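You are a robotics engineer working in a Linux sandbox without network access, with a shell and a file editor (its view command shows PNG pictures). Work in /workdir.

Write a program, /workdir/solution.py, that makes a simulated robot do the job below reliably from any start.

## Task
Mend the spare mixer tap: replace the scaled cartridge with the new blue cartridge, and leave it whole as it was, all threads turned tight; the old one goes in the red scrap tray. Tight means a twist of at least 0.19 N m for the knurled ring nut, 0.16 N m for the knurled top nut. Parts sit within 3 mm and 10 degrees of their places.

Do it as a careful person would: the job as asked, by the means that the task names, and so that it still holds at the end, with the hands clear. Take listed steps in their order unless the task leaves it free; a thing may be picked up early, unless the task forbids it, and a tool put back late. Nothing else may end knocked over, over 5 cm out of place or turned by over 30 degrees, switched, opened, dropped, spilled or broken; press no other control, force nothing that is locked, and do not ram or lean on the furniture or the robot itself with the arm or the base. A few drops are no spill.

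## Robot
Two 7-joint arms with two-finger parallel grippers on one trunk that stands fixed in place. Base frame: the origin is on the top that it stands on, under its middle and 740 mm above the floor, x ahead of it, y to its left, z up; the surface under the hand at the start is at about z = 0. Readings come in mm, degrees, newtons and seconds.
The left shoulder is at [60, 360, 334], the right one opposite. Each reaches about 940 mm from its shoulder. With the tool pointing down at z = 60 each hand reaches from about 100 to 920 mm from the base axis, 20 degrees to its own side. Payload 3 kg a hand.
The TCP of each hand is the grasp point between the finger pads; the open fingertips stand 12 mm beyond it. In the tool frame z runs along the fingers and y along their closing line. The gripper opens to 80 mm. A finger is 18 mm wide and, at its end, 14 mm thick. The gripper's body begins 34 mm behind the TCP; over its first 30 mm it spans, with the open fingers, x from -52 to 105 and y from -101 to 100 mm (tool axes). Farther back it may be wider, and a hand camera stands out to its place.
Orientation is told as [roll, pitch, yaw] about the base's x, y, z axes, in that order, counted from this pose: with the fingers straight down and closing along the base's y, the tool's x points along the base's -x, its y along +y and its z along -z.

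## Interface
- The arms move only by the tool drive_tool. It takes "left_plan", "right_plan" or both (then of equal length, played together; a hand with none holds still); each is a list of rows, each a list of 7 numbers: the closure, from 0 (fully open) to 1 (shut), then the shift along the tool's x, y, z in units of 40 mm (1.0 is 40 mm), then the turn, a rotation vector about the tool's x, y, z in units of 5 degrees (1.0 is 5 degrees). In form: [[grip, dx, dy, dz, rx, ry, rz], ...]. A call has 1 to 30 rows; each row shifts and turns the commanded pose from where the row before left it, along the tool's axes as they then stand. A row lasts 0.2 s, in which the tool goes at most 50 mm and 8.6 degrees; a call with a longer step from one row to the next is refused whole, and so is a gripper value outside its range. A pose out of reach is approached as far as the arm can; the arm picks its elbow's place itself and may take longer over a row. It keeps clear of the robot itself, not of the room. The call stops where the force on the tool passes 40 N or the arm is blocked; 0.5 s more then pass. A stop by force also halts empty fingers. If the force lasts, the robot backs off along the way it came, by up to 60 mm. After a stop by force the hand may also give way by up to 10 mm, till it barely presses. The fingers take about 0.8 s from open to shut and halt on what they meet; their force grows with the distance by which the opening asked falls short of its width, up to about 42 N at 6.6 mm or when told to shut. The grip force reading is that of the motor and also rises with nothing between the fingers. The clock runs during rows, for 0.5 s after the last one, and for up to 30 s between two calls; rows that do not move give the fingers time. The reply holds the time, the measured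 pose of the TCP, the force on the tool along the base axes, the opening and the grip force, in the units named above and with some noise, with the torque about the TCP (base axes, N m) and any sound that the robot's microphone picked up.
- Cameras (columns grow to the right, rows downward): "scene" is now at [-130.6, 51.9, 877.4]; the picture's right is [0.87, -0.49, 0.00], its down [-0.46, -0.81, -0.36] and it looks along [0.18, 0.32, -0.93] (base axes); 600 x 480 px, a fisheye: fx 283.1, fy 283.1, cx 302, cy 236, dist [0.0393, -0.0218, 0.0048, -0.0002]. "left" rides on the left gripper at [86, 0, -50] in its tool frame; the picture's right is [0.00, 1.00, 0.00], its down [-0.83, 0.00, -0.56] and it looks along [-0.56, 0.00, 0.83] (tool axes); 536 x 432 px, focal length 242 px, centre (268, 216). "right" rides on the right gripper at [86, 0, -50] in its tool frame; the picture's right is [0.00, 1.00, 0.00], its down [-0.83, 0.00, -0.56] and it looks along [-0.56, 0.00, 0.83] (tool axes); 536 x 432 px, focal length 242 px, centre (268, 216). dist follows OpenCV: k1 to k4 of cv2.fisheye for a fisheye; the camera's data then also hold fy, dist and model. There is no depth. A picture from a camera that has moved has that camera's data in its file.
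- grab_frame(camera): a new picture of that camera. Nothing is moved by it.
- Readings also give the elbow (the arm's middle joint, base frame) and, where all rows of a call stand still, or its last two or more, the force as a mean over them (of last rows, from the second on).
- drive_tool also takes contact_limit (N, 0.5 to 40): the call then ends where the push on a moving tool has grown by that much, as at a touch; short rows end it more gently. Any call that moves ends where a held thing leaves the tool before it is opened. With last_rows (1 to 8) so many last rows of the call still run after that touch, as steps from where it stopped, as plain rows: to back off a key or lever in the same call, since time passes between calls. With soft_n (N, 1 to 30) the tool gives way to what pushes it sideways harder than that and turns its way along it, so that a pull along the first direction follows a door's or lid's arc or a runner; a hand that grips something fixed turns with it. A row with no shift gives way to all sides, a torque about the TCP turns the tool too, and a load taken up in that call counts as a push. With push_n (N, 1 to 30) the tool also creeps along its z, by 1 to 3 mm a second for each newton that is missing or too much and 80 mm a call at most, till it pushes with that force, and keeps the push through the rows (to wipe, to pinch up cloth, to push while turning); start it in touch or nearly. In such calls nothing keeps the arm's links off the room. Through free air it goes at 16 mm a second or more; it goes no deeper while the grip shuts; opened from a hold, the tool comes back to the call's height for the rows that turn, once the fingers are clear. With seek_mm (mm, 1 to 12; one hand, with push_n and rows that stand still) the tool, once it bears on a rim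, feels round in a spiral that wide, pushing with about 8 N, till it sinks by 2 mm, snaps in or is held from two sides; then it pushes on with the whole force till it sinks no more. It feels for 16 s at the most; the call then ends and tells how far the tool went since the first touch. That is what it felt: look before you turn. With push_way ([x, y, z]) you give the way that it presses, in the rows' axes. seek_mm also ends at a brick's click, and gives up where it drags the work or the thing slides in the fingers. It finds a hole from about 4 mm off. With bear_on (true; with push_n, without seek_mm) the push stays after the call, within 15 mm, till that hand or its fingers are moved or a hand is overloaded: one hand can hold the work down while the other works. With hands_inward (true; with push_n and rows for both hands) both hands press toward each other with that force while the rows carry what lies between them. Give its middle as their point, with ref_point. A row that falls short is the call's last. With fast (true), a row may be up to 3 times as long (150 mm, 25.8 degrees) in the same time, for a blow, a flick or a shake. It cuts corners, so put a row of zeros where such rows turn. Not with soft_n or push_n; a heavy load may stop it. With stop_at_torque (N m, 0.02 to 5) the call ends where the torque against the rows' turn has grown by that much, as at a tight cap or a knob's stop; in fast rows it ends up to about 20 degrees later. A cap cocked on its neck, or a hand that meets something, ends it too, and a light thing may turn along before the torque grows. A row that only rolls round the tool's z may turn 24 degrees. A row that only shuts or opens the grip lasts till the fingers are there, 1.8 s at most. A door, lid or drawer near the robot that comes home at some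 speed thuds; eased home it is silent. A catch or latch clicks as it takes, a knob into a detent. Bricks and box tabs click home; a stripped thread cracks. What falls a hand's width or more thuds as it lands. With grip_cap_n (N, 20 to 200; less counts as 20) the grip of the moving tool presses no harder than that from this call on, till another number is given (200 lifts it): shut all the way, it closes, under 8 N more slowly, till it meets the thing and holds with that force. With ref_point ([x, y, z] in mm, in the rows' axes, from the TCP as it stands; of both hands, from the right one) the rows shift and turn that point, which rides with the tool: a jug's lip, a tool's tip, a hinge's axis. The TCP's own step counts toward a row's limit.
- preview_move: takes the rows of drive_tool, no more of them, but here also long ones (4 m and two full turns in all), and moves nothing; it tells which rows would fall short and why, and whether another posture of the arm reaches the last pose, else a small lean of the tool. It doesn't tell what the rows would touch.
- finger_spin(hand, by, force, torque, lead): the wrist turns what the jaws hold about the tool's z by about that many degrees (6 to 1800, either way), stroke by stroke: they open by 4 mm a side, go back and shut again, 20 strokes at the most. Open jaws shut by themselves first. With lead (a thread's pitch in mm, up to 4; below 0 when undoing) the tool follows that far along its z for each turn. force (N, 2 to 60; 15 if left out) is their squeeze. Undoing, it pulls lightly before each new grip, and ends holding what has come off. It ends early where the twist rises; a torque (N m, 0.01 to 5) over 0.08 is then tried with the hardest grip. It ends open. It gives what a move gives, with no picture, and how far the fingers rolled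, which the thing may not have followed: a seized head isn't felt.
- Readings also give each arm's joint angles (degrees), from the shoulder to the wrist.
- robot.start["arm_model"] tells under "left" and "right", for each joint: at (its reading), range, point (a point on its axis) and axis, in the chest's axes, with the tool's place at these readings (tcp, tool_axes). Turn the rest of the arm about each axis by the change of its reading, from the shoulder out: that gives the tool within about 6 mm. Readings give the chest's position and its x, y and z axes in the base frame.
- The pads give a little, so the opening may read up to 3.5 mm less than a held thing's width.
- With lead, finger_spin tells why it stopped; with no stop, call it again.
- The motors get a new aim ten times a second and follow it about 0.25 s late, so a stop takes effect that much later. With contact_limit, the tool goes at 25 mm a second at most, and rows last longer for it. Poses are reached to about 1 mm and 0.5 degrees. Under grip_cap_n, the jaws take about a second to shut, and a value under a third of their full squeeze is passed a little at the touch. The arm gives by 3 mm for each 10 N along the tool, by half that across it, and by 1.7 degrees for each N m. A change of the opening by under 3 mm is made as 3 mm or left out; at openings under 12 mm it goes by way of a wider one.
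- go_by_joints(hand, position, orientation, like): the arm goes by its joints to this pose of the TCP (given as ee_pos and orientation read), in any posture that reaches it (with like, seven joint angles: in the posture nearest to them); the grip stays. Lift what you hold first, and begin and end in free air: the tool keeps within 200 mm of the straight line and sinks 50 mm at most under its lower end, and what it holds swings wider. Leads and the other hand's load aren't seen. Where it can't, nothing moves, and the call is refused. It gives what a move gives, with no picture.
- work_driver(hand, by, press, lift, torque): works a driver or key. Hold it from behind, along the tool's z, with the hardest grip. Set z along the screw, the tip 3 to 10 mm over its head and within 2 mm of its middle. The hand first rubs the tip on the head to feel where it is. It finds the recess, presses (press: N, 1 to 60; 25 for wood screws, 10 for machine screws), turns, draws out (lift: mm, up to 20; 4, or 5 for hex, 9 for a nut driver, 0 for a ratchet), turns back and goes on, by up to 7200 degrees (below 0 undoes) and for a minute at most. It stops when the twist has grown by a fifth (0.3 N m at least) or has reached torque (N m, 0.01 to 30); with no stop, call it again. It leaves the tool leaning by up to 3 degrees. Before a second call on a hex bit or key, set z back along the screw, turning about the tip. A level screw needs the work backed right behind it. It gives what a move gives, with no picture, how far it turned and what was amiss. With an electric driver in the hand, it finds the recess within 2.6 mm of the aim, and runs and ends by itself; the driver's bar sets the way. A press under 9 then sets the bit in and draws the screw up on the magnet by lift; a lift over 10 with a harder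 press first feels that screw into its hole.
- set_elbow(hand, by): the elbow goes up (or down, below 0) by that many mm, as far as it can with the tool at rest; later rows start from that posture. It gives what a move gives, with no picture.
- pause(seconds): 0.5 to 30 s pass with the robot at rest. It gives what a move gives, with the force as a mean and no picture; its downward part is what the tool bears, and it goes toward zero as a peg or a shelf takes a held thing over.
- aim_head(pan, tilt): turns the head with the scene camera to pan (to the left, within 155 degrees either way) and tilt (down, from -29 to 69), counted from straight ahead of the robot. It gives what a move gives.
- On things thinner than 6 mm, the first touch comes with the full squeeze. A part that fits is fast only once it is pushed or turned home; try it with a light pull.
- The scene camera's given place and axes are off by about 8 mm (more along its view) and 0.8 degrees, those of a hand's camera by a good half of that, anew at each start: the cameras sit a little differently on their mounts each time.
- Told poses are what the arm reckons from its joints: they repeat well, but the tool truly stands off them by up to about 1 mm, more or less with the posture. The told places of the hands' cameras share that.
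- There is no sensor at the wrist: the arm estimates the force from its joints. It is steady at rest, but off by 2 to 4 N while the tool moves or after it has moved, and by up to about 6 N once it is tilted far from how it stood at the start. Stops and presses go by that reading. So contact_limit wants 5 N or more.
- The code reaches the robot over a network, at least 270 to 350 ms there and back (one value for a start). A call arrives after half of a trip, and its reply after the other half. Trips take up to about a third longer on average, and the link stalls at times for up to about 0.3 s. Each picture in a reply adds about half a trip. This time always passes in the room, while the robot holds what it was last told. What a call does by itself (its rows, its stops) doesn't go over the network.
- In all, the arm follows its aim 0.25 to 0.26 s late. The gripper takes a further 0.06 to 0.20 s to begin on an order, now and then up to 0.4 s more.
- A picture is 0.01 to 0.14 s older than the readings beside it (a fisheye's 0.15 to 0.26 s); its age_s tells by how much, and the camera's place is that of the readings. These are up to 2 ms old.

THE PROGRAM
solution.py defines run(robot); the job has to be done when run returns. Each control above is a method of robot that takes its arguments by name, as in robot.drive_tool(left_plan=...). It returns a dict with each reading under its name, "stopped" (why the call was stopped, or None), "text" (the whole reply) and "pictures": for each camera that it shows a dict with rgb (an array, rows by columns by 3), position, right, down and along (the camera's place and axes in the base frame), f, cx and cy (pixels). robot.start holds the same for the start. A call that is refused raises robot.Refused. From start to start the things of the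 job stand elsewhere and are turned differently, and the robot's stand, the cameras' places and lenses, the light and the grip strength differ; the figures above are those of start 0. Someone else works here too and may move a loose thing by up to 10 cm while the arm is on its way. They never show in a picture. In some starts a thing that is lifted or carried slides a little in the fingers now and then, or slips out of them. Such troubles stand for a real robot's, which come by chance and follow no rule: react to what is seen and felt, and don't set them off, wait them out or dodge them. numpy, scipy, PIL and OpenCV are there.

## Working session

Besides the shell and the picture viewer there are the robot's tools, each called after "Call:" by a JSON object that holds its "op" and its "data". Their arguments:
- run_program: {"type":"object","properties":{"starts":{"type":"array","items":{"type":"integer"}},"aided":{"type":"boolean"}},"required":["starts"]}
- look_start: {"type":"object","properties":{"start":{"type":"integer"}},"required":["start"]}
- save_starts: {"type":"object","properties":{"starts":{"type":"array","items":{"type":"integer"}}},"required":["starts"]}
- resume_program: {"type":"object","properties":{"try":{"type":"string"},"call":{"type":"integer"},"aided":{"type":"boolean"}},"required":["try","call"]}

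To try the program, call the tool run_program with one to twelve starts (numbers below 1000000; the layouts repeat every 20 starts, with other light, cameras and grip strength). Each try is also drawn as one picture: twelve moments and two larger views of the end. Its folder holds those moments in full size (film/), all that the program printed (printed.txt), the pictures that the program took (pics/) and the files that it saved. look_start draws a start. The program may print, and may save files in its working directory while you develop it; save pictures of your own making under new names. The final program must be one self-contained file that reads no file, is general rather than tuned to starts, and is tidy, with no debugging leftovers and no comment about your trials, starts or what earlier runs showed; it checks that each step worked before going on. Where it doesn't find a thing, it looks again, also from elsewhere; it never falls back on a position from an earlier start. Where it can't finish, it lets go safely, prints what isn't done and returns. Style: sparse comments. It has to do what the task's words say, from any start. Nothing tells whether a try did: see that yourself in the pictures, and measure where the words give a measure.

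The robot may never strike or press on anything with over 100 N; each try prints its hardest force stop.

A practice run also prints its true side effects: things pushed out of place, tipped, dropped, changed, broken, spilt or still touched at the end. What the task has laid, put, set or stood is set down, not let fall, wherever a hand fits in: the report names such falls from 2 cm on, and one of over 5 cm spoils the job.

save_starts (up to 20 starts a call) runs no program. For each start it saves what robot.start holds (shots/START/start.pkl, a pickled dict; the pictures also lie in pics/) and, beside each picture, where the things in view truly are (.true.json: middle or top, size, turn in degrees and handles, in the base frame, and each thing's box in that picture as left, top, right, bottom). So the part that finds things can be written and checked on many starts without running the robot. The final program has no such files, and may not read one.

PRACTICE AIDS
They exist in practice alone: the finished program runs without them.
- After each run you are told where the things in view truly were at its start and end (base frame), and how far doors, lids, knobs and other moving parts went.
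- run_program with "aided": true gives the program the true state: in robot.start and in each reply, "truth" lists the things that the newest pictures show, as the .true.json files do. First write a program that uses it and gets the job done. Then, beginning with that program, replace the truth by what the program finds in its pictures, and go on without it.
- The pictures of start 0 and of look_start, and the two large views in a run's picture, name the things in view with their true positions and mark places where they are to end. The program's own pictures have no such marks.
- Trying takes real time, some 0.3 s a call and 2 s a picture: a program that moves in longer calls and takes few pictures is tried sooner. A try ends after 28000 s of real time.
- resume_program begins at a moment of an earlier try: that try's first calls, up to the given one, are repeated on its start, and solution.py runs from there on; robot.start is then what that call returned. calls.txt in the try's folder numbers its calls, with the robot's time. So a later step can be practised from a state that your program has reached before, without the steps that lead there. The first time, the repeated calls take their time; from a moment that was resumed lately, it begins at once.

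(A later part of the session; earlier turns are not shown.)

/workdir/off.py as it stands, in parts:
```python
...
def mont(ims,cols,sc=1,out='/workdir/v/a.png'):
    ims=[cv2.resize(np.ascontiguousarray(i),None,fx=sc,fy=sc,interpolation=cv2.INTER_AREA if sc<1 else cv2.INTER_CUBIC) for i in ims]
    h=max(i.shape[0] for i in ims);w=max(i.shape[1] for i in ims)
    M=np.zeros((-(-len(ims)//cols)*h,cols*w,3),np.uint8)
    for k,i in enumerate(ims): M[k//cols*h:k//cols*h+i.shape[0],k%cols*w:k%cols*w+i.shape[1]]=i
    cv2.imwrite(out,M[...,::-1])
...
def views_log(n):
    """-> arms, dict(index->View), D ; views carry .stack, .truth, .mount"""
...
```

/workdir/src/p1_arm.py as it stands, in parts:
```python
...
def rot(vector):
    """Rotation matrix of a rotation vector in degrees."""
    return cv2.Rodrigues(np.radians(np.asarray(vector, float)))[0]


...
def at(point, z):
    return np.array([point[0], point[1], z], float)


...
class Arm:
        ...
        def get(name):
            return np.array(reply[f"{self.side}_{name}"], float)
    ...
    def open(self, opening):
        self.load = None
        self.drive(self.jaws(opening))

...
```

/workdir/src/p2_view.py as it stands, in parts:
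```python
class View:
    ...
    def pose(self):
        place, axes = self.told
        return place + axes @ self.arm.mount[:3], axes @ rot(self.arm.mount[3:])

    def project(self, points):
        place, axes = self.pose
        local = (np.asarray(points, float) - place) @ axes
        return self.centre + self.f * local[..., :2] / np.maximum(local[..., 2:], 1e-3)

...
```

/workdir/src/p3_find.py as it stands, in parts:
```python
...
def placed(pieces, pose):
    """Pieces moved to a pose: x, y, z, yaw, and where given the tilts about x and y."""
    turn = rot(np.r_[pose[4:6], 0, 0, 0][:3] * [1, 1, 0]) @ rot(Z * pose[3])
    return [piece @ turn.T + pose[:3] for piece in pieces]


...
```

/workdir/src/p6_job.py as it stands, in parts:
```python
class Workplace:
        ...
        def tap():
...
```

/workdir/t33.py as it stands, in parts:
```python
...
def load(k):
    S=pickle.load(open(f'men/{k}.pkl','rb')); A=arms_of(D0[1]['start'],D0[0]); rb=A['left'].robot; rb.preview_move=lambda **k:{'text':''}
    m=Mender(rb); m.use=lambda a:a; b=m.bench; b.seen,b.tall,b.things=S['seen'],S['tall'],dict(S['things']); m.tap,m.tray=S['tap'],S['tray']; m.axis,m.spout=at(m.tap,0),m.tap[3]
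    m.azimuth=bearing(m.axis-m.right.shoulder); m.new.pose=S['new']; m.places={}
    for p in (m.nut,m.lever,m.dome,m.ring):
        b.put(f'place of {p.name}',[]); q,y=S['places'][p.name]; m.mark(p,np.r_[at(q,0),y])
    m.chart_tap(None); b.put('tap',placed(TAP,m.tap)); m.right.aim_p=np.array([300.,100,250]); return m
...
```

Call:
{"op": "run_program", "data": {"starts": [141,142,143,145], "aided": true}}

```text
start 141: the program ran to its end; ended at 915 s after 613 calls; force stops 0; side effects: none; picture: runs/041_start141/film.png
truly, at the start (base frame, mm): blue cartridge middle [155.0, 164.0, 36.0], turned 70.0 degrees; loose chrome lever middle [282.0, 85.0, 125.0], turned -90.0 degrees; chrome dome middle [282.0, 45.0, 103.0], turned -90.0 degrees; knurled top nut middle [282.0, 45.0, 141.0], turned -90.0 degrees; mend scrap top [282.0, 285.0, 4.0], turned -90.0 degrees; vent tube middle [462.0, -93.0, 51.0], turned 90.0 degrees; vent tube middle [462.0, -155.0, 51.0], turned 90.0 degrees; vent tube middle [462.0, -217.0, 51.0], turned 90.0 degrees; green baby bottle middle [357.0, -100.0, 55.0], turned -70.0 degrees; vent stand middle [462.0, -155.0, 23.0], turned -90.0 degrees; yellow baby bottle middle [357.0, -183.0, 55.0], turned -50.0 degrees; tap leaflet middle [529.0, 230.0, 133.0], turned -97.0 degrees; yellow hood middle [247.0, -93.0, 23.0], turned 90.0 degrees; pan support middle [347.0, 600.0, 22.0], turned -70.0 degrees; pink collar middle [247.0, -171.0, 10.0], turned 90.0 degrees
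truly, at the end (base frame, mm): blue cartridge middle [159.0, 124.0, 36.0], turned 23.0 degrees; loose chrome lever middle [130.0, 42.0, 8.0], turned 75.0 degrees; knurled ring nut middle [125.0, 180.0, 8.0], turned 66.0 degrees; chrome dome middle [284.0, 171.0, 14.0], turned -44.0 degrees; knurled top nut middle [361.0, 231.0, 8.0], turned -177.0 degrees; scaled cartridge middle [280.0, 45.0, 107.0], turned -90.0 degrees; mend scrap top [282.0, 285.0, 4.0], turned -90.0 degrees; red scrap tray middle [282.0, 285.0, 13.0], turned -90.0 degrees; tap leaflet middle [529.0, 230.0, 133.0], turned -97.0 degrees; pink collar middle [247.0, -171.0, 10.0], turned 90.0 degrees
Traceback (most recent call last):
  File "solution.py", line 1884, in run
    _run(rec)
    ~~~~^^^^^
  File "solution.py", line 1845, in run
    steps[0][1]()
    ~~~~~~~~~~~^^
  File "solution.py", line 1958, in job
    _try(self, part, lambda: flip(part))
    ~~~~^^^^^^^^^^^^^^^^^^^^^^^^^^^^^^^^
  File "solution.py", line 1933, in _try
    fn(); note("OK", part.name, str(_foot(part)))
    ~~^^
  File "solution.py", line 1958, in <lambda>
    _try(self, part, lambda: flip(part))
                             ~~~~^^^^^^
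  File "solution.py", line 1948, in flip
    arm, yaw, lean = self.choose_grasp(part)
    ^^^^^^^^^^^^^^
TypeError: cannot unpack non-iterable NoneType object

start 142: the program ran to its end; ended at 1092 s after 645 calls; force stops 0; side effects: none; picture: runs/041_start142/film.png
truly, at the start (base frame, mm): loose chrome lever middle [282.0, 385.0, 125.0], turned -90.0 degrees; chrome dome middle [282.0, 345.0, 103.0], turned -90.0 degrees; knurled top nut middle [282.0, 345.0, 141.0], turned -90.0 degrees; tap leaflet middle [628.0, 493.0, 133.0], turned -90.0 degrees; vent tube middle [462.0, 83.0, 51.0], turned 90.0 degrees; vent tube middle [462.0, 145.0, 51.0], turned 90.0 degrees; vent tube middle [462.0, 207.0, 51.0], turned 90.0 degrees; yellow baby bottle middle [357.0, 117.0, 55.0], turned -50.0 degrees; vent stand middle [462.0, 145.0, 23.0], turned -90.0 degrees; baby bottle leaflet middle [631.0, -105.0, 133.0], turned -90.0 degrees; red scrap tray middle [282.0, 585.0, 13.0], turned -90.0 degrees; green baby bottle middle [357.0, 200.0, 55.0], turned -70.0 degrees; bottle holder middle [357.0, -105.0, 16.0], turned -90.0 degrees; green hood middle [247.0, -27.0, 23.0], turned 90.0 degrees; teat middle [247.0, 51.0, 19.0], turned 90.0 degrees; pink collar middle [247.0, 129.0, 10.0], turned 90.0 degrees
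truly, at the end (base frame, mm): blue cartridge middle [352.0, 399.0, 36.0], turned 148.0 degrees; loose chrome lever middle [107.0, 170.0, 8.0], turned -29.0 degrees; knurled ring nut middle [178.0, 82.0, 8.0], turned -113.0 degrees; chrome dome middle [390.0, 347.0, 14.0], turned -83.0 degrees; knurled top nut middle [189.0, 160.0, 8.0], turned -11.0 degrees; scaled cartridge middle [281.0, 345.0, 107.0], turned -89.0 degrees; yellow baby bottle middle [357.0, 117.0, 55.0], turned -50.0 degrees; teat middle [247.0, 51.0, 19.0], turned 90.0 degrees; green hood middle [247.0, -27.0, 23.0], turned 90.0 degrees; pink collar middle [247.0, 129.0, 10.0], turned 90.0 degrees; yellow hood middle [247.0, 207.0, 23.0], turned 90.0 degrees; green baby bottle middle [357.0, 200.0, 55.0], turned -70.0 degrees; vent tube middle [462.0, 83.0, 51.0], turned 90.0 degrees; vent tube middle [462.0, 145.0, 51.0], turned 90.0 degrees; teat middle [247.0, -105.0, 19.0], turned 90.0 degrees; vent tube middle [462.0, 207.0, 51.0], turned 90.0 degrees
The tap is mended.

start 143: the program ran to its end; ended at 754 s after 461 calls; force stops 0; side effects: none; picture: runs/041_start143/film.png
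truly, at the start (base frame, mm): blue cartridge middle [389.0, -26.0, 36.0], turned -111.0 degrees; loose chrome lever middle [282.0, 85.0, 125.0], turned -90.0 degrees; chrome dome middle [282.0, 45.0, 103.0], turned -90.0 degrees; knurled top nut middle [282.0, 45.0, 141.0], turned -90.0 degrees; mend scrap top [282.0, 285.0, 4.0], turned -90.0 degrees; tap leaflet middle [559.0, 237.0, 133.0], turned -83.0 degrees; vent tube middle [462.0, -155.0, 51.0], turned 90.0 degrees; vent tube middle [462.0, -93.0, 51.0], turned 90.0 degrees; vent tube middle [462.0, -217.0, 51.0], turned 90.0 degrees; baby bottle leaflet middle [631.0, -405.0, 133.0], turned -90.0 degrees; vent stand middle [462.0, -155.0, 23.0], turned -90.0 degrees; red scrap tray middle [282.0, 285.0, 13.0], turned -90.0 degrees; pan support middle [347.0, 600.0, 22.0], turned -70.0 degrees
truly, at the end (base frame, mm): blue cartridge middle [396.0, 190.0, 36.0], turned 136.0 degrees; loose chrome lever middle [153.0, 98.0, 7.0], turned 168.0 degrees; chrome dome middle [282.0, 45.0, 103.0], turned -90.0 degrees; knurled top nut middle [160.0, -7.0, 8.0], turned -36.0 degrees; mend scrap top [282.0, 285.0, 4.0], turned -90.0 degrees; yellow hood middle [247.0, -93.0, 23.0], turned 90.0 degrees; red scrap tray middle [282.0, 285.0, 13.0], turned -90.0 degrees; green baby bottle middle [357.0, -100.0, 55.0], turned -70.0 degrees; pink collar middle [247.0, -171.0, 10.0], turned 90.0 degrees; yellow baby bottle middle [357.0, -183.0, 55.0], turned -50.0 degrees; vent tube middle [462.0, -93.0, 51.0], turned 90.0 degrees; teat middle [247.0, -249.0, 19.0], turned 90.0 degrees; vent tube middle [462.0, -155.0, 51.0], turned 90.0 degrees; vent stand middle [462.0, -155.0, 23.0], turned -90.0 degrees;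 tap leaflet middle [559.0, 237.0, 133.0], turned -83.0 degrees
The tap is mended.

start 145: the program ran to its end; ended at 683 s after 427 calls; force stops 0; side effects: none; picture: runs/041_start145/film.png
truly, at the start (base frame, mm): blue cartridge middle [366.0, 163.0, 36.0], turned 161.0 degrees; loose chrome lever middle [282.0, 85.0, 125.0], turned -90.0 degrees; chrome dome middle [282.0, 45.0, 103.0], turned -90.0 degrees; knurled top nut middle [282.0, 45.0, 141.0], turned -90.0 degrees; mend scrap top [217.0, 238.0, 4.0], turned -173.0 degrees; tap leaflet middle [612.0, 176.0, 133.0], turned -86.0 degrees; vent tube middle [462.0, -93.0, 51.0], turned 90.0 degrees; vent tube middle [462.0, -155.0, 51.0], turned 90.0 degrees; vent tube middle [462.0, -217.0, 51.0], turned 90.0 degrees; vent stand middle [462.0, -155.0, 23.0], turned -90.0 degrees; pan support middle [347.0, 600.0, 22.0], turned -70.0 degrees; green baby bottle middle [357.0, -100.0, 55.0], turned -70.0 degrees; red scrap tray middle [217.0, 238.0, 13.0], turned -173.0 degrees
truly, at the end (base frame, mm): loose chrome lever middle [425.0, 75.0, 8.0], turned -138.0 degrees; knurled ring nut middle [282.0, 45.0, 100.0], turned -90.0 degrees; chrome dome middle [282.0, 45.0, 103.0], turned -90.0 degrees; knurled top nut middle [182.0, -19.0, 8.0], turned 151.0 degrees; scaled cartridge middle [281.0, 45.0, 107.0], turned -90.0 degrees; mend scrap top [217.0, 238.0, 4.0], turned -173.0 degrees; yellow hood middle [247.0, -93.0, 23.0], turned 90.0 degrees; red scrap tray middle [217.0, 238.0, 13.0], turned -173.0 degrees; pink collar middle [247.0, -171.0, 10.0], turned 90.0 degrees; yellow baby bottle middle [357.0, -183.0, 55.0], turned -50.0 degrees; vent tube middle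 [462.0, -93.0, 51.0], turned 90.0 degrees; vent tube middle [462.0, -155.0, 51.0], turned 90.0 degrees; vent stand middle [462.0, -155.0, 23.0], turned -90.0 degrees; vent tube middle [462.0, -217.0, 51.0], turned 90.0 degrees
Traceback (most recent call last):
  File "solution.py", line 1884, in run
    _run(rec)
    ~~~~^^^^^
  File "solution.py", line 1845, in run
    steps[0][1]()
    ~~~~~~~~~~~^^
  File "solution.py", line 1958, in job
    _try(self, part, lambda: flip(part))
    ~~~~^^^^^^^^^^^^^^^^^^^^^^^^^^^^^^^^
  File "solution.py", line 1933, in _try
    fn(); note("OK", part.name, str(_foot(part)))
    ~~^^
  File "solution.py", line 1958, in <lambda>
    _try(self, part, lambda: flip(part))
                             ~~~~^^^^^^
  File "solution.py", line 1948, in flip
    arm, yaw, lean = self.choose_grasp(part)
    ^^^^^^^^^^^^^^
TypeError: cannot unpack non-iterable NoneType object
```

```bash
cd /workdir; for s in 141 142 143 145; do echo == $s; grep -vE "^[0-9]+ (wood|red|blue|axis|standing|bar|lug)" runs/041_start$s/notes.txt | cut -c1-210; done
```

```text
== 141
98 spy new cartridge v2 1.77p0e[-0.1 -0.9] moved2 tilt0
99 choice new cartridge 0 [20 15 10  5] (np.float64(402.0), 0)
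105 spy new cartridge v1 1.37p0e[-0.3 -0.9] moved1 tilt0
111 hold new cartridge r at[153.6 163.9  48.9] lean-0 w24.5 inhand[-0.5  0.5 12.9] tilt0 
126 spy new cartridge v1 1.36p0e[ 0.  -0.9] moved42 tilt0
138 spy new cartridge v2 1.02p0e[0.8 1. ] 0.60p90e[25.3 13.7] 0.37p90e[0.  3.2] moved1 tilt0
150 spy new cartridge v2 1.28p0e[-0.6  3.6] moved1 tilt0
152 choice new cartridge 0 [20 15 10  5] (np.float64(386.0), 0)
152 OK new cartridge (array([158.41, 125.38,  36.  ]), 23.0, 0)
185 hold top nut r at[281.6  45.5 169. ] lean-0 w22.6 inhand[-0.8 -0.2  7. ] tilt0 
191 carry top nut r at[360.  231.1  74.7] lean0 w22.6 inhand[-1.  -0.2  6.7] tilt0 
193 down top nut 0.2
197 spy top nut v1 0.93p0e[-5.2 -0.2] moved1 tilt0
206 hold lever r at[282.   44.9 131.6] lean-0 w37.2 inhand[-0.1  0.   8.6] tilt4 
213 carry lever r at[139.7  80.   73.9] lean-0 w37.2 inhand[-0.5 -0.3  8.9] tilt4 
215 down lever -0.8
219 spy lever v1 1.12p0e[-0.8 -0.3] moved0 tilt0
226 hold dome r at[281.8  45.2 110.8] lean0 w51.1 inhand[-0.3 -0.1  7.8] tilt0 
235 carry dome r at[199.3 199.7  82.5] lean0 w51.1 inhand[-0.5 -0.9  9.5] tilt0 
237 down dome -0.1
241 spy dome v1 1.27p0e[-1. -0.] moved1 tilt0
263 hold ring nut r at[281.4  45.3 129.7] lean0 w46.2 inhand[-0.5 -0.1  6.7] tilt1 
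270 carry ring nut r at[129.7 180.4  75.1] lean-0 w46.2 inhand[0.5 0.2 7.1] tilt1 
272 down ring nut 0.0
276 spy ring nut v1 1.61p0e[-0.4 -1.1] moved1 tilt0
285 spy dome v1 0.49p180e[-155.4    9. ] 0.45p180e[-31.8  76.1] 0.33p180e[37.1 -9. ] moved89 tilt0
296 spy dome v2 0.43p180e[-27.7  78.7] 0.39p180e[15.8 77.9] 0.37p180e[-31.4 -66.3] moved89 tilt0
304 spy dome v1 0.67p0e[-153.8   12.1] 0.64p180e[-157.6    8.7] 0.45p180e[-30.4 -67.4] moved89 tilt0
316 spy dome v2 0.67p180e[-155.     7.7] 0.56p0e[-156.4    7.8] -0.29p0e[-178.8   36.6] moved154 tilt0
317 choice dome 180 [20 15 10  5] (np.float64(83.28867696332884), 0)
323 spy dome v1 0.32p180e[-55.5 -74.7] 0.32p180e[-33.4 -16.9] 0.30p180e[-39.2 -71.9] moved155 tilt0
334 spy dome v2 0.88p180e[-155.7   10.1] 0.42p180e[-30.3  78. ] 0.35p180e[-39.1 -67.6] moved155 tilt0
335 choice dome 180 [20 15 10  5] (np.float64(83.28867696332884), 0)
341 spy dome v1 0.33p180e[-56.1 -73.7] 0.32p180e[-32.8 -15.7] 0.31p180e[-38.7 -70.9] moved156 tilt0
361 spy dome v2 0.87p180e[-156.4   10.2] 0.45p180e[-31.4  76.9] 0.38p180e[-39.3 -66.6] moved156 tilt0
362 choice dome 180 [20 15 10  5] (np.float64(120.78867696332884), 0)
368 spy dome v1 0.46p180e[-31.8  73.2] 0.31p180e[-150.9   -2.9] 0.25p180e[-91.2 -72.4] moved157 tilt0
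387 spy dome v2 0.88p180e[-156.7    9.7] 0.39p180e[-30.6  77.7] 0.34p180e[-38.2 -67.2] moved157 tilt0
388 choice dome 180 [20 15 10  5] (np.float64(120.78867696332884), 0)
394 spy dome v1 0.31p180e[-151.2   -3.2] 0.23p180e[-93.3 -75.2] 0.22p180e[-38.7  34.2] moved157 tilt0
413 spy dome v2 0.86p180e[-157.3   10.1] 0.35p180e[-40. -67.] 0.28p180e[-186.  -108.8] moved157 tilt0
414 choice dome 180 [20 15 10  5] (np.float64(120.78867696332884), 0)
420 spy dome v1 0.29p180e[-153.1   -2.1] 0.23p180e[-93.1 -74.4] 0.21p180e[-38.7  36.6] moved158 tilt0
442 spy dome v2 0.89p180e[-158.     9.4] 0.36p180e[-39.6 -66.6] 0.29p180e[-185.9 -106.7] moved158 tilt0
443 choice dome 180 [20 15 10  5] (np.float64(120.78867696332884), 0)
449 spy dome v1 0.30p180e[-151.7   -3.7] 0.23p180e[-92.8 -74.6] 0.23p180e[-38.4  36.2] moved158 tilt0
468 spy dome v2 0.87p180e[-159.    9.] 0.36p180e[-39.1 -67. ] 0.33p180e[-186.5 -107.6] moved158 tilt0
469 choice dome 180 [20 15 10  5] (np.float64(120.78867696332884), 0)
475 spy dome v1 0.30p180e[-155.2   -3. ] 0.23p180e[-38.7  34.2] 0.22p180e[-92.7 -74.1] moved159 tilt0
494 spy dome v2 0.86p180e[-159.7    8.8] 0.32p180e[-34.1 -66.9] 0.30p180e[-185.2 -102.8] moved159 tilt0
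495 choice dome 180 [20 15 10  5] (np.float64(120.78867696332884), 0)
501 spy dome v1 0.31p180e[-156.    -3.2] 0.22p180e[-92.7 -74.5] 0.22p180e[-38.6  33.8] moved160 tilt0
519 spy dome v2 0.86p180e[-159.9    8.7] 0.35p180e[-38.1 -67.3] 0.33p180e[-185.7 -104.9] moved160 tilt0
520 choice dome 180 [20 15 10  5] (np.float64(120.78867696332884), 0)
526 spy dome v1 0.29p180e[-156.5   -4.1] 0.25p180e[-93.8 -75. ] 0.19p180e[-39.   34.7] moved160 tilt0
546 spy dome v2 0.88p180e[-160.3    8.8] 0.36p180e[-39.4 -67. ] 0.31p180e[-185.6 -101.6] moved160 tilt0
547 choice dome 180 [20 15 10  5] (np.float64(150.78867696332884), 0)
553 spy dome v1 0.44p180e[-107.3 -112.1] 0.38p180e[-93.3 -75.2] 0.31p180e[-151.3   -0.2] moved161 tilt0
572 spy dome v2 0.87p180e[-160.     9.1] 0.36p180e[-39.7 -67.3] 0.34p180e[-184.7  -98.5] moved161 tilt0
573 choice dome 180 [20 15 10  5] (np.float64(150.78867696332884), 0)
579 spy dome v1 0.44p180e[-107.6 -112.9] 0.38p180e[-93.5 -73.9] 0.30p180e[-151.3    0.4] moved160 tilt0
598 spy dome v2 0.86p180e[-159.8    9.2] 0.35p180e[-39.8 -66.7] 0.33p180e[-186.5 -106.7] moved160 tilt0
599 choice dome 180 [20 15 10  5] (np.float64(120.78867696332884), 0)
605 spy dome v1 0.28p180e[-155.3   -3.6] 0.22p180e[-92.9 -74.2] 0.21p180e[-39.1  34.6] moved160 tilt0
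610 FAIL dome the dome lies where it cannot be taken [ 124.22  180.23    0.   -134.21] (array([284., 171.,  14.]), -44.0, 0)
== 142
106 spy new cartridge v2 2.00p0e[-0.3  0.6] moved1 tilt0
107 choice new cartridge 0 [20 15 10  5] (np.float64(423.0), 30)
113 spy new cartridge v1 1.71p0e[-0.8  0.1] moved1 tilt0
118 hold new cartridge l at[159.8 577.6  48.9] lean30 w24.9 inhand[-6.6 -0.7 11.1] tilt0 
135 spy new cartridge v1 1.53p0e[0.1 0. ] 0.78p90e[-2.4  0.6] 0.64p90e[ -2.3 -12.2] moved41 tilt0
147 spy new cartridge v2 1.57p0e[0.8 0.3] 0.55p90e[-24.3   2.6] 0.44p90e[8.9 1.3] moved0 tilt0
158 spy new cartridge v2 1.92p0e[ 0.5 -0. ] moved1 tilt0
159 choice new cartridge 0 [20 15 10  5] (np.float64(163.0), -30)
159 OK new cartridge (array([351.21, 397.73,  36.  ]), 148.0, 0)
193 hold top nut r at[280.8 344.5 168.7] lean-0 w23.0 inhand[-0.4  0.4  6.7] tilt0 
201 carry top nut r at[188.9 160.   74.9] lean-0 w23.0 inhand[ 0.1 -0.   7.9] tilt0 
203 down top nut 0.7
207 spy top nut v1 0.72p0e[ 3.1 -0. ] moved0 tilt0
217 hold lever r at[281.8 345.7 131. ] lean0 w37.3 inhand[ 0.7 -0.2  8. ] tilt4 
224 carry lever r at[140.5 149.9  74.2] lean0 w37.3 inhand[1.5 0.2 8.2] tilt4 
226 down lever -1.3
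230 spy lever v1 1.10p0e[-0.8  0.1] moved1 tilt0
241 hold dome r at[281.1 345.1 111.1] lean0 w50.6 inhand[-0.9  0.2  8.1] tilt0 
247 carry dome r at[170.2  60.   81.1] lean-0 w50.5 inhand[-0.2  0.   8.1] tilt1 
249 down dome 0.4
253 spy dome v1 1.11p0e[-0.4 -0.3] moved1 tilt0
281 hold ring nut r at[281.8 345.3 129.4] lean-0 w45.6 inhand[ 0.8 -0.1  7.4] tilt1 
289 carry ring nut r at[179.1 250.7  73.9] lean0 w45.6 inhand[-0.  -1.   6.9] tilt0 
291 down ring nut 0.3
295 spy ring nut v1 1.70p0e[-0.2 -0.6] moved1 tilt0
305 spy dome v1 0.53p180e[-9.3  2.1] 0.25p180e[114.2 113.6] 0.25p180e[105.5 -45.9] moved1 tilt0
316 spy dome v2 1.10p180e[-1.4 -1.3] 0.20p180e[118.3 123.7] 0.19p180e[ 38.7 -35.1] moved1 tilt0
317 choice dome 180 [20 15 10  5] (np.float64(349.37523297458137), 0)
323 spy dome v1 0.52p180e[-10.1   2.4] 0.26p180e[105.2 -45.5] 0.25p180e[116.7 115.4] moved2 tilt0
328 hold dome r at[169.6  58.7  21.4] lean-0 w51.0 inhand[-0.3  0.4  7.4] tilt0 
329 plan dome 180 right -0.0 119.88 0 [   9.12  -31.23    0.    155.39   95.2    82.51 -129.51] [  9.14 -31.26   0.   155.42  95.17  82.45 -39.46]
344 handover 51.1 51.0 [ 2.5 -1.9  7.2] [ 5.8  1.4 -1.1]
354 carry dome l at[389.9 351.2  82.3] lean0 w51.1 inhand[-0.9 -0.9 10.3] tilt180 
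356 down dome 1.7
360 spy dome v1 0.85p0 0.66p0 notruth
375 spy dome v1 1.18p180 1.03p0 0.58p0 notruth
387 spy dome v2 1.26p180 0.94p0 0.09p0 notruth
388 choice dome 180 [20 15 10  5] (np.float64(158.02442779367888), 0)
394 spy dome v1 1.38p180 0.35p180 0.25p180 notruth
399 hold dome r at[389.2 350.7  22.5] lean0 w51.1 inhand[-0.3 -0.2  8.5] tilt180 
400 plan dome 180 right 0.0 127.62 0 [   9.03  -31.07    0.    155.31   95.14   82.7  -149.7 ] [  9.03 -31.09   0.   155.35  95.11  82.68 -59.65]
414 handover 51.0 51.1 [ 2.4 -1.8  1.7] [ 4.8  1.9 -1.3]
424 carry dome l at[389.6 348.3  80.7] lean0 w51.0 inhand[-1.2 -0.7  8.7] tilt0 
426 down dome 0.7
430 spy dome v1 1.26p0e[-0.1 -0.6] moved1 tilt0
445 spy dome v1 1.21p180e[-0.1 -0.4] 1.16p0e[ 0.5 -0.5] 0.59p0e[-151.7   -7.9] moved1 tilt0
457 spy dome v2 1.20p0e[-0.7 -0.8] 0.76p180e[-4.2 -1.1] 0.07p0e[-26.9 -26.3] moved0 tilt0
468 spy dome v2 1.44p0e[-0.1 -0.9] moved1 tilt0
469 choice dome 0 [20 15 10  5] (np.float64(157.57609580323592), 0)
469 OK dome (array([390., 347.,  14.]), -83.0, 0)
476 spy ring nut v1 1.26p180e[-0.2 -0.3] 0.92p180e[  2.  -10.9] 0.58p180e[ -77.8 -114.5] moved1 tilt0
482 hold ring nut r at[179.9 250.8  16.3] lean0 w45.1 inhand[-0.2 -0.1  8.3] tilt0 
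483 plan ring nut 180 right 0.0 209.8 0 [   9.11  -31.32    0.    155.41   95.16   82.37 -146.  ] [  9.15 -31.36   0.   155.45  95.14  82.35 -55.92]
497 handover 45.1 45.1 [ 2.  -2.   1.6] [ 5.3  2.8 -0.8]
508 carry ring nut l at[399.4 469.5  74.6] lean-0 w45.1 inhand[-2.   0.6  8.6] tilt180 
510 down ring nut 1.5
514 spy ring nut v1 1.00p0e[6.9 4.1] moved3 tilt180
520 spy ring nut v1 1.53p0e[0.2 0.4] 1.43p180e[ 1.  -0.2] 0.97p0e[  -8.7 -125.5] moved3 tilt180
532 spy ring nut v2 1.47p180e[2. 1.] 1.20p0e[ 0.3 -0.8] 0.25p180e[26.8 26. ] moved0 tilt180
533 choice ring nut 180 [20 15 10  5] (np.float64(225.0981111482114), 0)
539 spy ring nut v1 1.63p180e[0.1 0. ] 0.49p180e[-99.8  80.1] 0.47p180e[-13.2 -85.8] moved2 tilt180
557 spy ring nut v2 1.48p180e[ 1.6 -0.5] 0.68p180e[-143.1  152.1] 0.67p180e[-127.3    3.6] moved85 tilt180
569 spy ring nut v2 1.65p180e[ 0.2 -0.2] 0.28p180e[ 25.6 -26.2] 0.27p180e[26.4 24.4] moved2 tilt180
570 choice ring nut 180 [20 15 10  5] (np.float64(22.59811114821138), 0)
576 spy ring nut v1 1.59p180e[ 1.3 -0.4] 0.58p180e[-99.9 -74.1] 0.54p180e[-94.5 -85.9] moved0 tilt180
580 hold ring nut l at[449.2 398.6  16.9] lean0 w45.8 inhand[ 0.4 -0.5  8.9] tilt180 
581 plan ring nut 180 left 0.0 -112.1 0 [   9.17  -31.23    0.    155.36   95.19   82.43 -129.46] [  9.1  -31.3    0.   155.41  95.11  82.44 -39.42]
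592 handover 46.0 45.8 [ 5.6  1.7 -1.2] [ 2.7 -1.8  0.6]
605 carry ring nut r at[179.3  81.2  76.5] lean-0 w45.9 inhand[ 1.3 -0.2  8.5] tilt0 
607 down ring nut 1.4
611 spy ring nut v1 1.52p0e[-0.1 -0.1] moved1 tilt0
619 spy ring nut v1 1.52p0e[ 1.  -0.3] 1.46p180e[ 1.  -0.2] 0.50p180e[-86.7 129.7] moved1 tilt0
631 spy ring nut v2 1.41p0e[ 0.4 -0. ] 1.19p180e[ 0.5 -0.1] 0.28p180e[24.8 25.5] moved1 tilt0
642 spy ring nut v2 1.74p0e[0.3 0. ] moved0 tilt0
643 choice ring nut 0 [20 15 10  5] (np.float64(359.7018888517886), 0)
643 OK ring nut (array([178.,  82.,   8.]), -113.0, 0)
== 143
98 spy new cartridge v2 1.97p0e[-0.3  0.9] moved1 tilt0
99 choice new cartridge 0 [20 15 10  5] (np.float64(473.0), 30)
105 spy new cartridge v1 1.61p0e[-0.3  0.2] moved1 tilt0
110 hold new cartridge r at[389.8 -26.3  48.9] lean30 w24.8 inhand[-6.4  0.4 11.2] tilt0 
125 spy new cartridge v1 1.81p0e[-0.   0.4] moved5 tilt0
139 spy new cartridge v2 1.56p0e[-0.2  0.7] 0.65p90e[-20.9 -12.2] 0.63p90e[-11.1 -20.3] moved0 tilt0
150 spy new cartridge v2 2.00p0e[-0.6  0.9] moved1 tilt0
151 choice new cartridge 0 [20 15 10  5] (np.float64(361.0), 0)
151 OK new cartridge (array([394.96, 188.92,  36.  ]), 136.0, 0)
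183 hold top nut r at[282.6  45.9 169.1] lean-0 w22.7 inhand[-1.1  0.1  7.1] tilt0 
189 carry top nut r at[189.8 190.6  75. ] lean0 w22.7 inhand[-0.2 -0.6  7. ] tilt0 
191 down top nut 0.3
195 spy top nut v1 0.94p0e[-0.6  0.5] 0.64p0e[9.8 0.4] moved1 tilt0
203 hold lever r at[282.   45.3 131.4] lean-0 w37.4 inhand[0.3 1.  8.4] tilt4 
209 carry lever r at[150.4 119.9  74.5] lean-0 w37.4 inhand[1.1 0.  8.5] tilt4 
211 down lever -0.7
215 spy lever v1 1.28p0e[0.1 0.5] moved1 tilt0
222 spy top nut v1 0.74p180e[-4.5 -0.3] 0.56p180e[8.2 1.4] 0.37p180e[ 63.8 115.5] moved1 tilt0
228 hold top nut r at[190.  191.2  17.1] lean-0 w23.0 inhand[ 0.3 -1.1  9.1] tilt0 
229 plan top nut 180 right -0.0 202.5 0 [   9.12  -31.14    0.    155.36   95.24   82.48 -142.63] [  9.08 -31.24   0.   155.46  95.17  82.48 -52.57]
249 handover 23.0 23.0 [-1.3  0.2 -3.1] [-1.2  0.  -0.3]
259 carry top nut l at[158.9   0.8  73.7] lean-0 w22.7 inhand[1.3 0.5 8.7] tilt180 
261 down top nut 2.5
265 spy top nut v1 1.16p0e[-1.3  0.4] 0.03p0e[-17.4 -16. ] moved1 tilt180
275 spy top nut v1 1.14p180e[-0.7 -0.2] 0.88p0e[-0.5 -0.8] 0.39p180e[165.1 140.5] moved1 tilt180
287 spy top nut v2 1.15p180e[-0.3  0.8] 0.79p0e[-0.1  1.6] 0.11p0e[-16.5  22.1] moved1 tilt180
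288 choice top nut 180 [20 15 10  5] (np.float64(149.99978573975565), 0)
294 spy top nut v1 1.63p180e[-0.4  0.9] 0.28p180e[80.7 -2.3] 0.23p180e[57.1 24. ] moved1 tilt180
299 hold top nut r at[160.    0.1  16.9] lean-0 w23.0 inhand[0.5 0.9 8.9] tilt180 
300 plan top nut 180 right -0.0 262.7 0 [   9.09  -31.09    0.    155.23   95.03   82.49 -146.02] [  9.06 -31.19   0.   155.32  94.97  82.5  -55.95]
317 handover 23.0 23.0 [ 0.2 -0.9 -4.2] [-1.3  0.3  0.4]
327 carry top nut l at[159.3  -0.   74.3] lean-0 w23.0 inhand[ 0.6 -0.2  9.3] tilt0 
329 down top nut 2.5
333 spy top nut v1 1.02p0e[-0.2  0.1] 0.00p0e[14.5 15.8] moved1 tilt0
343 spy top nut v1 1.38p0e[-0.9  0.2] 1.12p180e[-1.   0.7] 0.44p0e[79.3  0.6] moved1 tilt0
355 spy top nut v2 1.21p0e[-0.6  1. ] 0.91p180e[-1.1  0.4] 0.10p0e[23.4 11.7] moved1 tilt0
367 spy top nut v2 1.65p0e[-0.3  0.9] moved1 tilt0
368 choice top nut 0 [20 15 10  5] (np.float64(164.6994887677267), 0)
368 OK top nut (array([160.,  -1.,   8.]), -36.0, 0)
375 spy lever v1 0.82p180e[0.9 0.5] 0.50p180e[ 28.8 -20.8] 0.46p180e[32.4 15.3] moved1 tilt0
380 hold lever r at[194.2 131.1  16.7] lean30 w21.2 inhand[-43.8   0.6 -15.2] tilt0 
381 plan lever 180 right 30.0 0.08 0 [  18.13  -43.41    0.    156.02   87.13   61.5  -139.94] [ 18.14 -43.44   0.   156.07  87.12  61.48  40.07]
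401 handover 37.4 21.2 [-3.5  0.2 -3.4] [-0.1  1.1 -0.3]
411 carry lever l at[159.8  49.   74.2] lean0 w37.4 inhand[ 1.3  0.2 10.2] tilt174 
413 down lever 1.0
417 spy lever v1 1.00p0e[-0.6 -1.7] moved1 tilt176
427 spy lever v1 0.88p180e[-1.3 -0.5] 0.84p0e[-0.4 -1.5] 0.64p0e[160.6  42.5] moved1 tilt176
440 spy lever v2 0.73p0e[0.1 0.4] 0.71p180e[ 0.1 -0.4] 0.32p180e[-18.9 -26.1] moved1 tilt176
440 choice lever 180 [20 15 10  5] None
440 choice lever 180 [  0  -5 -10] None
442 draw_out lever ((14, 20, 45), (0, -5, -10), (np.float64(188.71251393630442), 0), (array([160.,  90.,  14.]), np.int64(0)))
448 spy lever v1 0.84p180e[-0.3 -0. ] 0.58p180e[ 85.  -48.4] 0.43p180e[66.4  7.8] moved0 tilt176
453 hold lever r at[129.5  17.6  13.8] lean0 w21.6 inhand[46.5 -0.4  6.8] tilt177 
458 FAIL lever a part slipped out of the fingers [159.6  90.8   0.    0. ] (array([175.39,  24.95,   7.  ]), 10.0, 177)
== 145
95 spy new cartridge v2 1.92p0e[0.  0.2] moved1 tilt0
96 choice new cartridge 0 [20 15 10  5] (np.float64(212.5), 0)
103 spy new cartridge v1 1.51p0e[-0.3 -0.2] moved0 tilt0
109 hold new cartridge r at[364.7 160.8  49. ] lean-0 w24.8 inhand[ 1.1 -0.2 13. ] tilt0 
126 spy new cartridge v1 1.48p0e[ 0.1 -0.9] 0.52p90e[ 0.  -1.1] moved39 tilt0
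138 spy new cartridge v2 1.52p0e[ 0.2 -0.1] 0.42p90e[ 25.9 -10.2] 0.37p90e[2.9 5.1] moved1 tilt0
150 spy new cartridge v2 1.91p0e[0.4 0. ] moved0 tilt0
151 choice new cartridge 0 [20 15 10  5] (np.float64(471.0), 15)
151 OK new cartridge (array([378.63, -24.39,  36.  ]), 66.0, 0)
184 hold top nut r at[281.7  44.6 169. ] lean-0 w22.8 inhand[0.5 0.  7. ] tilt1 
190 carry top nut r at[359.1 249.   74.2] lean0 w22.4 inhand[-0.5 -1.  10.2] tilt1 
192 down top nut 3.9
196 spy top nut v1 0.92p0e[ 0.3 -0.4] 0.02p0e[-15.4  15.3] moved0 tilt0
205 hold lever r at[282.2  45.1 131.3] lean0 w37.1 inhand[0.1 0.2 8.3] tilt4 
212 dropped lever r at[400.   49.5  73.1] lean0 w0.0 inhand[ 3.9  2.3 65.1] tilt0 heard: thud | stopped in row 2 (right hand): the held thing left the tool; the commanded pose is now the measured one
225 spy lever v1 1.13p0e[-0. -1.] 1.11p180e[ 0.7 -0.1] 0.76p180e[-166.3   -6.9] moved5 tilt0
238 spy lever v2 0.85p180e[ 0.6 -1.6] 0.72p0e[-1.7 -1.3] 0.36p0e[26.3 23.9] moved1 tilt0
251 spy lever v2 1.19p0e[ 0.9 -0.6] moved2 tilt0
258 spy top nut v1 0.56p180e[-0.7 -9.6] 0.30p180e[-100.1  -68. ] 0.26p180e[-91.8 -42.8] moved0 tilt0
271 spy top nut v2 1.05p180e[-0.8 -0.3] 0.61p180e[-112.4 -117. ] 0.48p180e[-106.9   30.1] moved0 tilt0
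272 choice top nut 180 [20 15 10  5] (np.float64(81.50063666431373), 0)
278 spy top nut v1 0.53p180e[-0.7 -9.2] 0.30p180e[-91.4 -41. ] 0.29p180e[-100.5  -67.5] moved1 tilt0
284 hold top nut r at[358.3 248.6  17.3] lean-0 w22.8 inhand[-0.3  0.4  9.3] tilt0 
285 plan top nut 180 right -0.0 15.0 0 [   9.11  -31.21    0.    155.43   95.21   82.52 -129.57] [  9.12 -31.22   0.   155.44  95.18  82.47 -39.53]
302 handover 23.1 22.8 [-1.5 -2.2 -4. ] [1.1 1.  0.9]
312 carry top nut l at[179.5 -20.3  75.3] lean-0 w22.8 inhand[ 0.5 -0.3  7.3] tilt179 
314 down top nut 1.4
318 spy top nut v1 1.20p0 0.03p0 notruth
328 spy top nut v1 1.02p180 0.69p0 0.62p0 notruth
340 spy top nut v2 1.13p180 0.80p0 0.13p0 notruth
341 choice top nut 180 [20 15 10  5] (np.float64(172.39922387220503), 0)
347 spy top nut v1 1.12p180 0.40p180 0.18p180 notruth
353 hold top nut r at[180.2 -19.9  17.8] lean-0 w22.4 inhand[0.9 0.  9.8] tilt179 
354 plan top nut 180 right -0.0 82.4 0 [   9.09  -31.18    0.    155.51   95.36   82.58 -124.66] [  9.12 -31.2    0.   155.53  95.37  82.52 -34.63]
373 handover 22.8 22.4 [ 0.6 -3.3 -1.9] [0.6 0.5 1.7]
383 carry top nut l at[181.8 -19.3  73.3] lean0 w22.8 inhand[ 0.1 -0.3  8.3] tilt1 
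385 down top nut 1.7
389 spy top nut v1 1.15p0e[ 0.  -0.8] moved0 tilt0
399 spy top nut v1 1.18p0e[ 0.2 -0.4] 1.04p180e[ 0.1 -0.5] 0.62p0e[156.2  96.2] moved0 tilt0
411 spy top nut v2 1.02p0e[-0.1  0.2] 0.86p180e[-0.3 -0.5] 0.14p0e[23.6 12.1] moved0 tilt0
424 spy top nut v2 1.61p0e[-0.1  0.1] moved0 tilt0
425 choice top nut 0 [20 15 10  5] (np.float64(172.80282168542928), 0)
425 OK top nut (array([182., -19.,   8.]), 151.0, 0)
```

```bash
cd /workdir
cat > t36.py <<'E'
import glob,pickle,numpy as np,os,sys
np.set_printoptions(precision=0,suppress=True)
N=('knurled top nut','loose chrome lever','chrome dome','knurled ring nut','scaled cartridge','blue cartridge','red scrap tray')
n=0
for d in sorted(glob.glob('runs/0[234]*_start*')):
    if not os.path.exists(d+'/log.pkl') or int(d[5:8])<24: continue
    D=pickle.load(open(d+'/log.pkl','rb')); tap=D['state']['tap']
    if tap is None: continue
    n+=1; last={}; touched={}
    for i,e in enumerate(D['log']):
        r=e.get('reply') or {}
        st='/'.join(e['stack'])
        if 'seize' in st or 'tip' in st or 'slide' in st:
            for k in list(last):
                p=[np.array(r.get(s+'_ee_pos',[9e3]*3)) for s in('left','right')]
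                if min(np.linalg.norm(q-last[k][0]) for q in p)<70: del last[k]
        if e['call']!='grab_frame': continue
        for t in r.get('truth',[]):
            if t['name'] in N:
                c=np.array(t['centre'],float)
                if t['name'] in last and np.linalg.norm(c-last[t['name']][0])>12 and c[2]<45 and last[t['name']][0][2]<45:
                    a=np.radians(tap[3]); R=np.array([[np.cos(a),-np.sin(a)],[np.sin(a),np.cos(a)]])
                    o=last[t['name']]
                    print(d[5:],t['name'][-9:],o[1],i,(o[0][:2]-tap[:2])@R,'->',(c[:2]-tap[:2])@R,'d%.0f'%np.linalg.norm(c-o[0]),'z%.0f'%c[2],'dyaw%.0f'%((t['yaw']-o[2]+180)%360-180),st[:50])
                last[t['name']]=(c,i,t['yaw'])
print(n)
E
python3 t36.py
```

```text
024_start1  ring nut 206 209 [ -93. -277.] -> [ -93. -277.] d20 z28 dyaw0 mend/pick_up:ring nut/look
024_start1 rome dome 242 245 [74. 92.] -> [74. 92.] d20 z34 dyaw0 mend/pick_up:dome/look
024_start1 ome lever 267 270 [ 14. 147.] -> [ 14. 147.] d19 z27 dyaw0 mend/pick_up:lever/look
024_start1 d top nut 288 291 [-65.  91.] -> [-65.  91.] d19 z27 dyaw0 mend/pick_up:top nut/look
025_start43  ring nut 299 302 [  15. -118.] -> [  15. -118.] d20 z28 dyaw0 mend/pick_up:ring nut/look
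025_start43 rome dome 340 343 [-15. 122.] -> [-16. 122.] d19 z33 dyaw0 mend/pick_up:dome/look
025_start43 ome lever 363 366 [86. 83.] -> [86. 82.] d20 z28 dyaw0 mend/pick_up:lever/look
025_start43 d top nut 389 392 [146.  82.] -> [145.  82.] d19 z27 dyaw0 mend/pick_up:top nut/look
025_start51  ring nut 229 232 [ -14. -118.] -> [ -13. -118.] d19 z27 dyaw0 mend/pick_up:ring nut/look
025_start51 rome dome 275 278 [ 67. -97.] -> [ 67. -97.] d19 z33 dyaw0 mend/pick_up:dome/look
025_start51 ome lever 299 302 [ 16. 156.] -> [ 16. 156.] d20 z28 dyaw0 mend/pick_up:lever/look
025_start51 d top nut 321 324 [77. 83.] -> [77. 83.] d19 z27 dyaw0 mend/pick_up:top nut/look
025_start58  ring nut 222 225 [ 168. -110.] -> [ 168. -110.] d20 z28 dyaw0 mend/pick_up:ring nut/look
025_start58 rome dome 263 266 [ 77. -89.] -> [ 77. -89.] d20 z34 dyaw0 mend/pick_up:dome/look
025_start58 ome lever 280 284 [  18. -144.] -> [ -44. -158.] d63 z8 dyaw-19 mend/pick_up:lever/look
025_start58 ome lever 284 289 [ -44. -158.] -> [ -57. -161.] d13 z8 dyaw-1 mend/pick_up:lever/look
027_start64  ring nut 239 256 [176. -98.] -> [ 189. -180.] d83 z8 dyaw-1 mend:ring nut/install:ring nut/take:ring nut/look
030_start74 crap tray 148 159 [241.  -0.] -> [243. -16.] d16 z13 dyaw3 _mend/remove:lever/<lambda>:lever/_aside:lever/_dr
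030_start77 cartridge 151 162 [190. 121.] -> [212. 123.] d22 z36 dyaw34 _mend/remove:lever/<lambda>:lever/_aside:lever/_dr
030_start77  ring nut 298 310 [ 73. -87.] -> [ 80. -98.] d13 z8 dyaw3 _mend/_drop:old cartridge/views_of/look
033_start93 rome dome 237 243 [-254.  112.] -> [-304.  141.] d58 z14 dyaw0 remove:ring nut/lay_aside:ring nut/set_down:ring n
034_start108 ome lever 495 515 [375.   4.] -> [351. -84.] d91 z8 dyaw-1 install:lever/take:lever/pick:lever/look
036_start102 ome lever 412 418 [-195.  172.] -> [-143.  243.] d88 z8 dyaw-3 job/_tip:ring nut/lay_aside:ring nut/set_down:ring
037_start100 rome dome 845 859 [  85. -129.] -> [ 108. -144.] d27 z14 dyaw5 job/_tip:new cartridge/search:new cartridge/views_
037_start104 crap tray 319 337 [180.  86.] -> [195.  82.] d16 z13 dyaw-6 job/_tip:ring nut/search:ring nut/views_of/look
038_start108 rome dome 290 339 [246. -89.] -> [ 303. -115.] d63 z14 dyaw0 install:dome/take:dome/pick:dome/look
039_start100 cartridge 267 425 [185. -77.] -> [ 204. -149.] d77 z18 dyaw120 job:dome/_try:dome/<lambda>:dome/take:dome/ready:d
039_start109 cartridge 113 119 [ 27. 142.] -> [ 21. 170.] d29 z36 dyaw30 job:top nut/_try:top nut/<lambda>:top nut/remove:t
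039_start109 crap tray 310 317 [240.  -0.] -> [250.  -9.] d13 z13 dyaw5 job/_try:old cartridge/scrap/fell_on_tap:old cartr
039_start96 d top nut 324 331 [78. 75.] -> [67. 84.] d14 z8 dyaw-29 job/_try:old cartridge/scrap/fell_on_tap:old cartr
041_start141 rome dome 269 275 [154.  82.] -> [126.  -3.] d89 z14 dyaw0 job:ring nut/remove:ring nut/lay_aside:ring nut/se
91
```

```bash
cd /workdir; cat > t37.py <<'E'
from off import *
A,V,D=views_log('041_start141'); tap=D['state']['tap']; ims=[]
for i,v in V.items():
    loc=(v.pose[0]-at(tap,0))@rot(Z*tap[3]); px=v.project(placed([np.array([[110,0,50.]])],tap)[0])[0]
    if i>270 and i<420 or i<95: print(i,v.stack[-30:],loc.round(),px.round())
for i in (284,295,303,315,322,333):
    if i in V: ims.append(V[i].rgb)
mont(ims,3,1.0)
E
python3 t37.py
```

```text
2 job/survey/station/look [-339. -152.  472.] [546. 135.]
5 job/survey/station/look [-305. -146.  471.] [526. 135.]
8 job/survey/station/look [ 76. -65. 483.] [259. 134.]
11 job/survey/station/look [102. -87. 483.] [239. 133.]
14 job/survey/station/look [ 315. -152.  483.] [145.  83.]
17 job/survey/station/look [ 350. -152.  483.] [123.  84.]
20 job/survey/station/look [530. -85. 483.] [ 79. -23.]
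23 job/survey/station/look [558. -65. 483.] [ 56. -23.]
26 job/survey/station/look [666.  94. 483.] [  76. -170.]
29 job/survey/station/look [677. 127. 483.] [  52. -169.]
34 job/survey/station/look [-172.  -77.  471.] [418. 242.]
37 job/survey/station/look [-144.  -56.  471.] [399. 242.]
40 job/survey/station/look [-58.  67. 471.] [271. 277.]
43 job/survey/station/look [-44. 100. 471.] [252. 277.]
47 job/survey/seek/tap/look [ 58. -46. 273.] [175.  23.]
50 job/survey/seek/tap/look [-42. -70. 273.] [176. 204.]
53 job/survey/seek/tap/look [-71.  33. 273.] [319. 232.]
56 job/survey/seek/tap/look [ 29.  63. 273.] [391.  82.]
88 ch:new cartridge/views_of/look [118. 117. 194.] [257. 238.]
275 ing nut/set_down:ring nut/look [ 97.  86. 118.] [ -471. -1072.]
284 :dome/flip:dome/pick:dome/look [134. 155. 125.] [156. 344.]
290 dome/search:dome/views_of/look [154.  71. 194.] [209. 187.]
295 dome/search:dome/views_of/look [161.  73. 194.] [118. 117.]
303 dome/search:dome/views_of/look [154.  77. 306.] [231. 273.]
310 dome/search:dome/views_of/look [135. 185. 194.] [229. 295.]
315 dome/search:dome/views_of/look [170. 141. 194.] [556.  89.]
322 dome/ready:dome/pick:dome/look [ 58. 161. 126.] [-102.  250.]
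328 dome/search:dome/views_of/look [133. 142. 194.] [229. 260.]
333 dome/search:dome/views_of/look [122. 157. 194.] [634. -41.]
340 dome/ready:dome/pick:dome/look [ 61. 162. 126.] [-109.  245.]
355 dome/search:dome/views_of/look [137. 143. 194.] [226. 260.]
360 dome/search:dome/views_of/look [126. 157. 194.] [633. -36.]
367 dome/ready:dome/pick:dome/look [ 72. 116. 126.] [-314. -101.]
381 dome/search:dome/views_of/look [137. 143. 193.] [226. 261.]
386 dome/search:dome/views_of/look [126. 157. 193.] [640. -36.]
393 dome/ready:dome/pick:dome/look [ 71. 116. 126.] [-334. -107.]
407 dome/search:dome/views_of/look [137. 144. 194.] [226. 262.]
412 dome/search:dome/views_of/look [125. 158. 194.] [634. -33.]
419 dome/ready:dome/pick:dome/look [ 72. 117. 125.] [-346. -115.]
```

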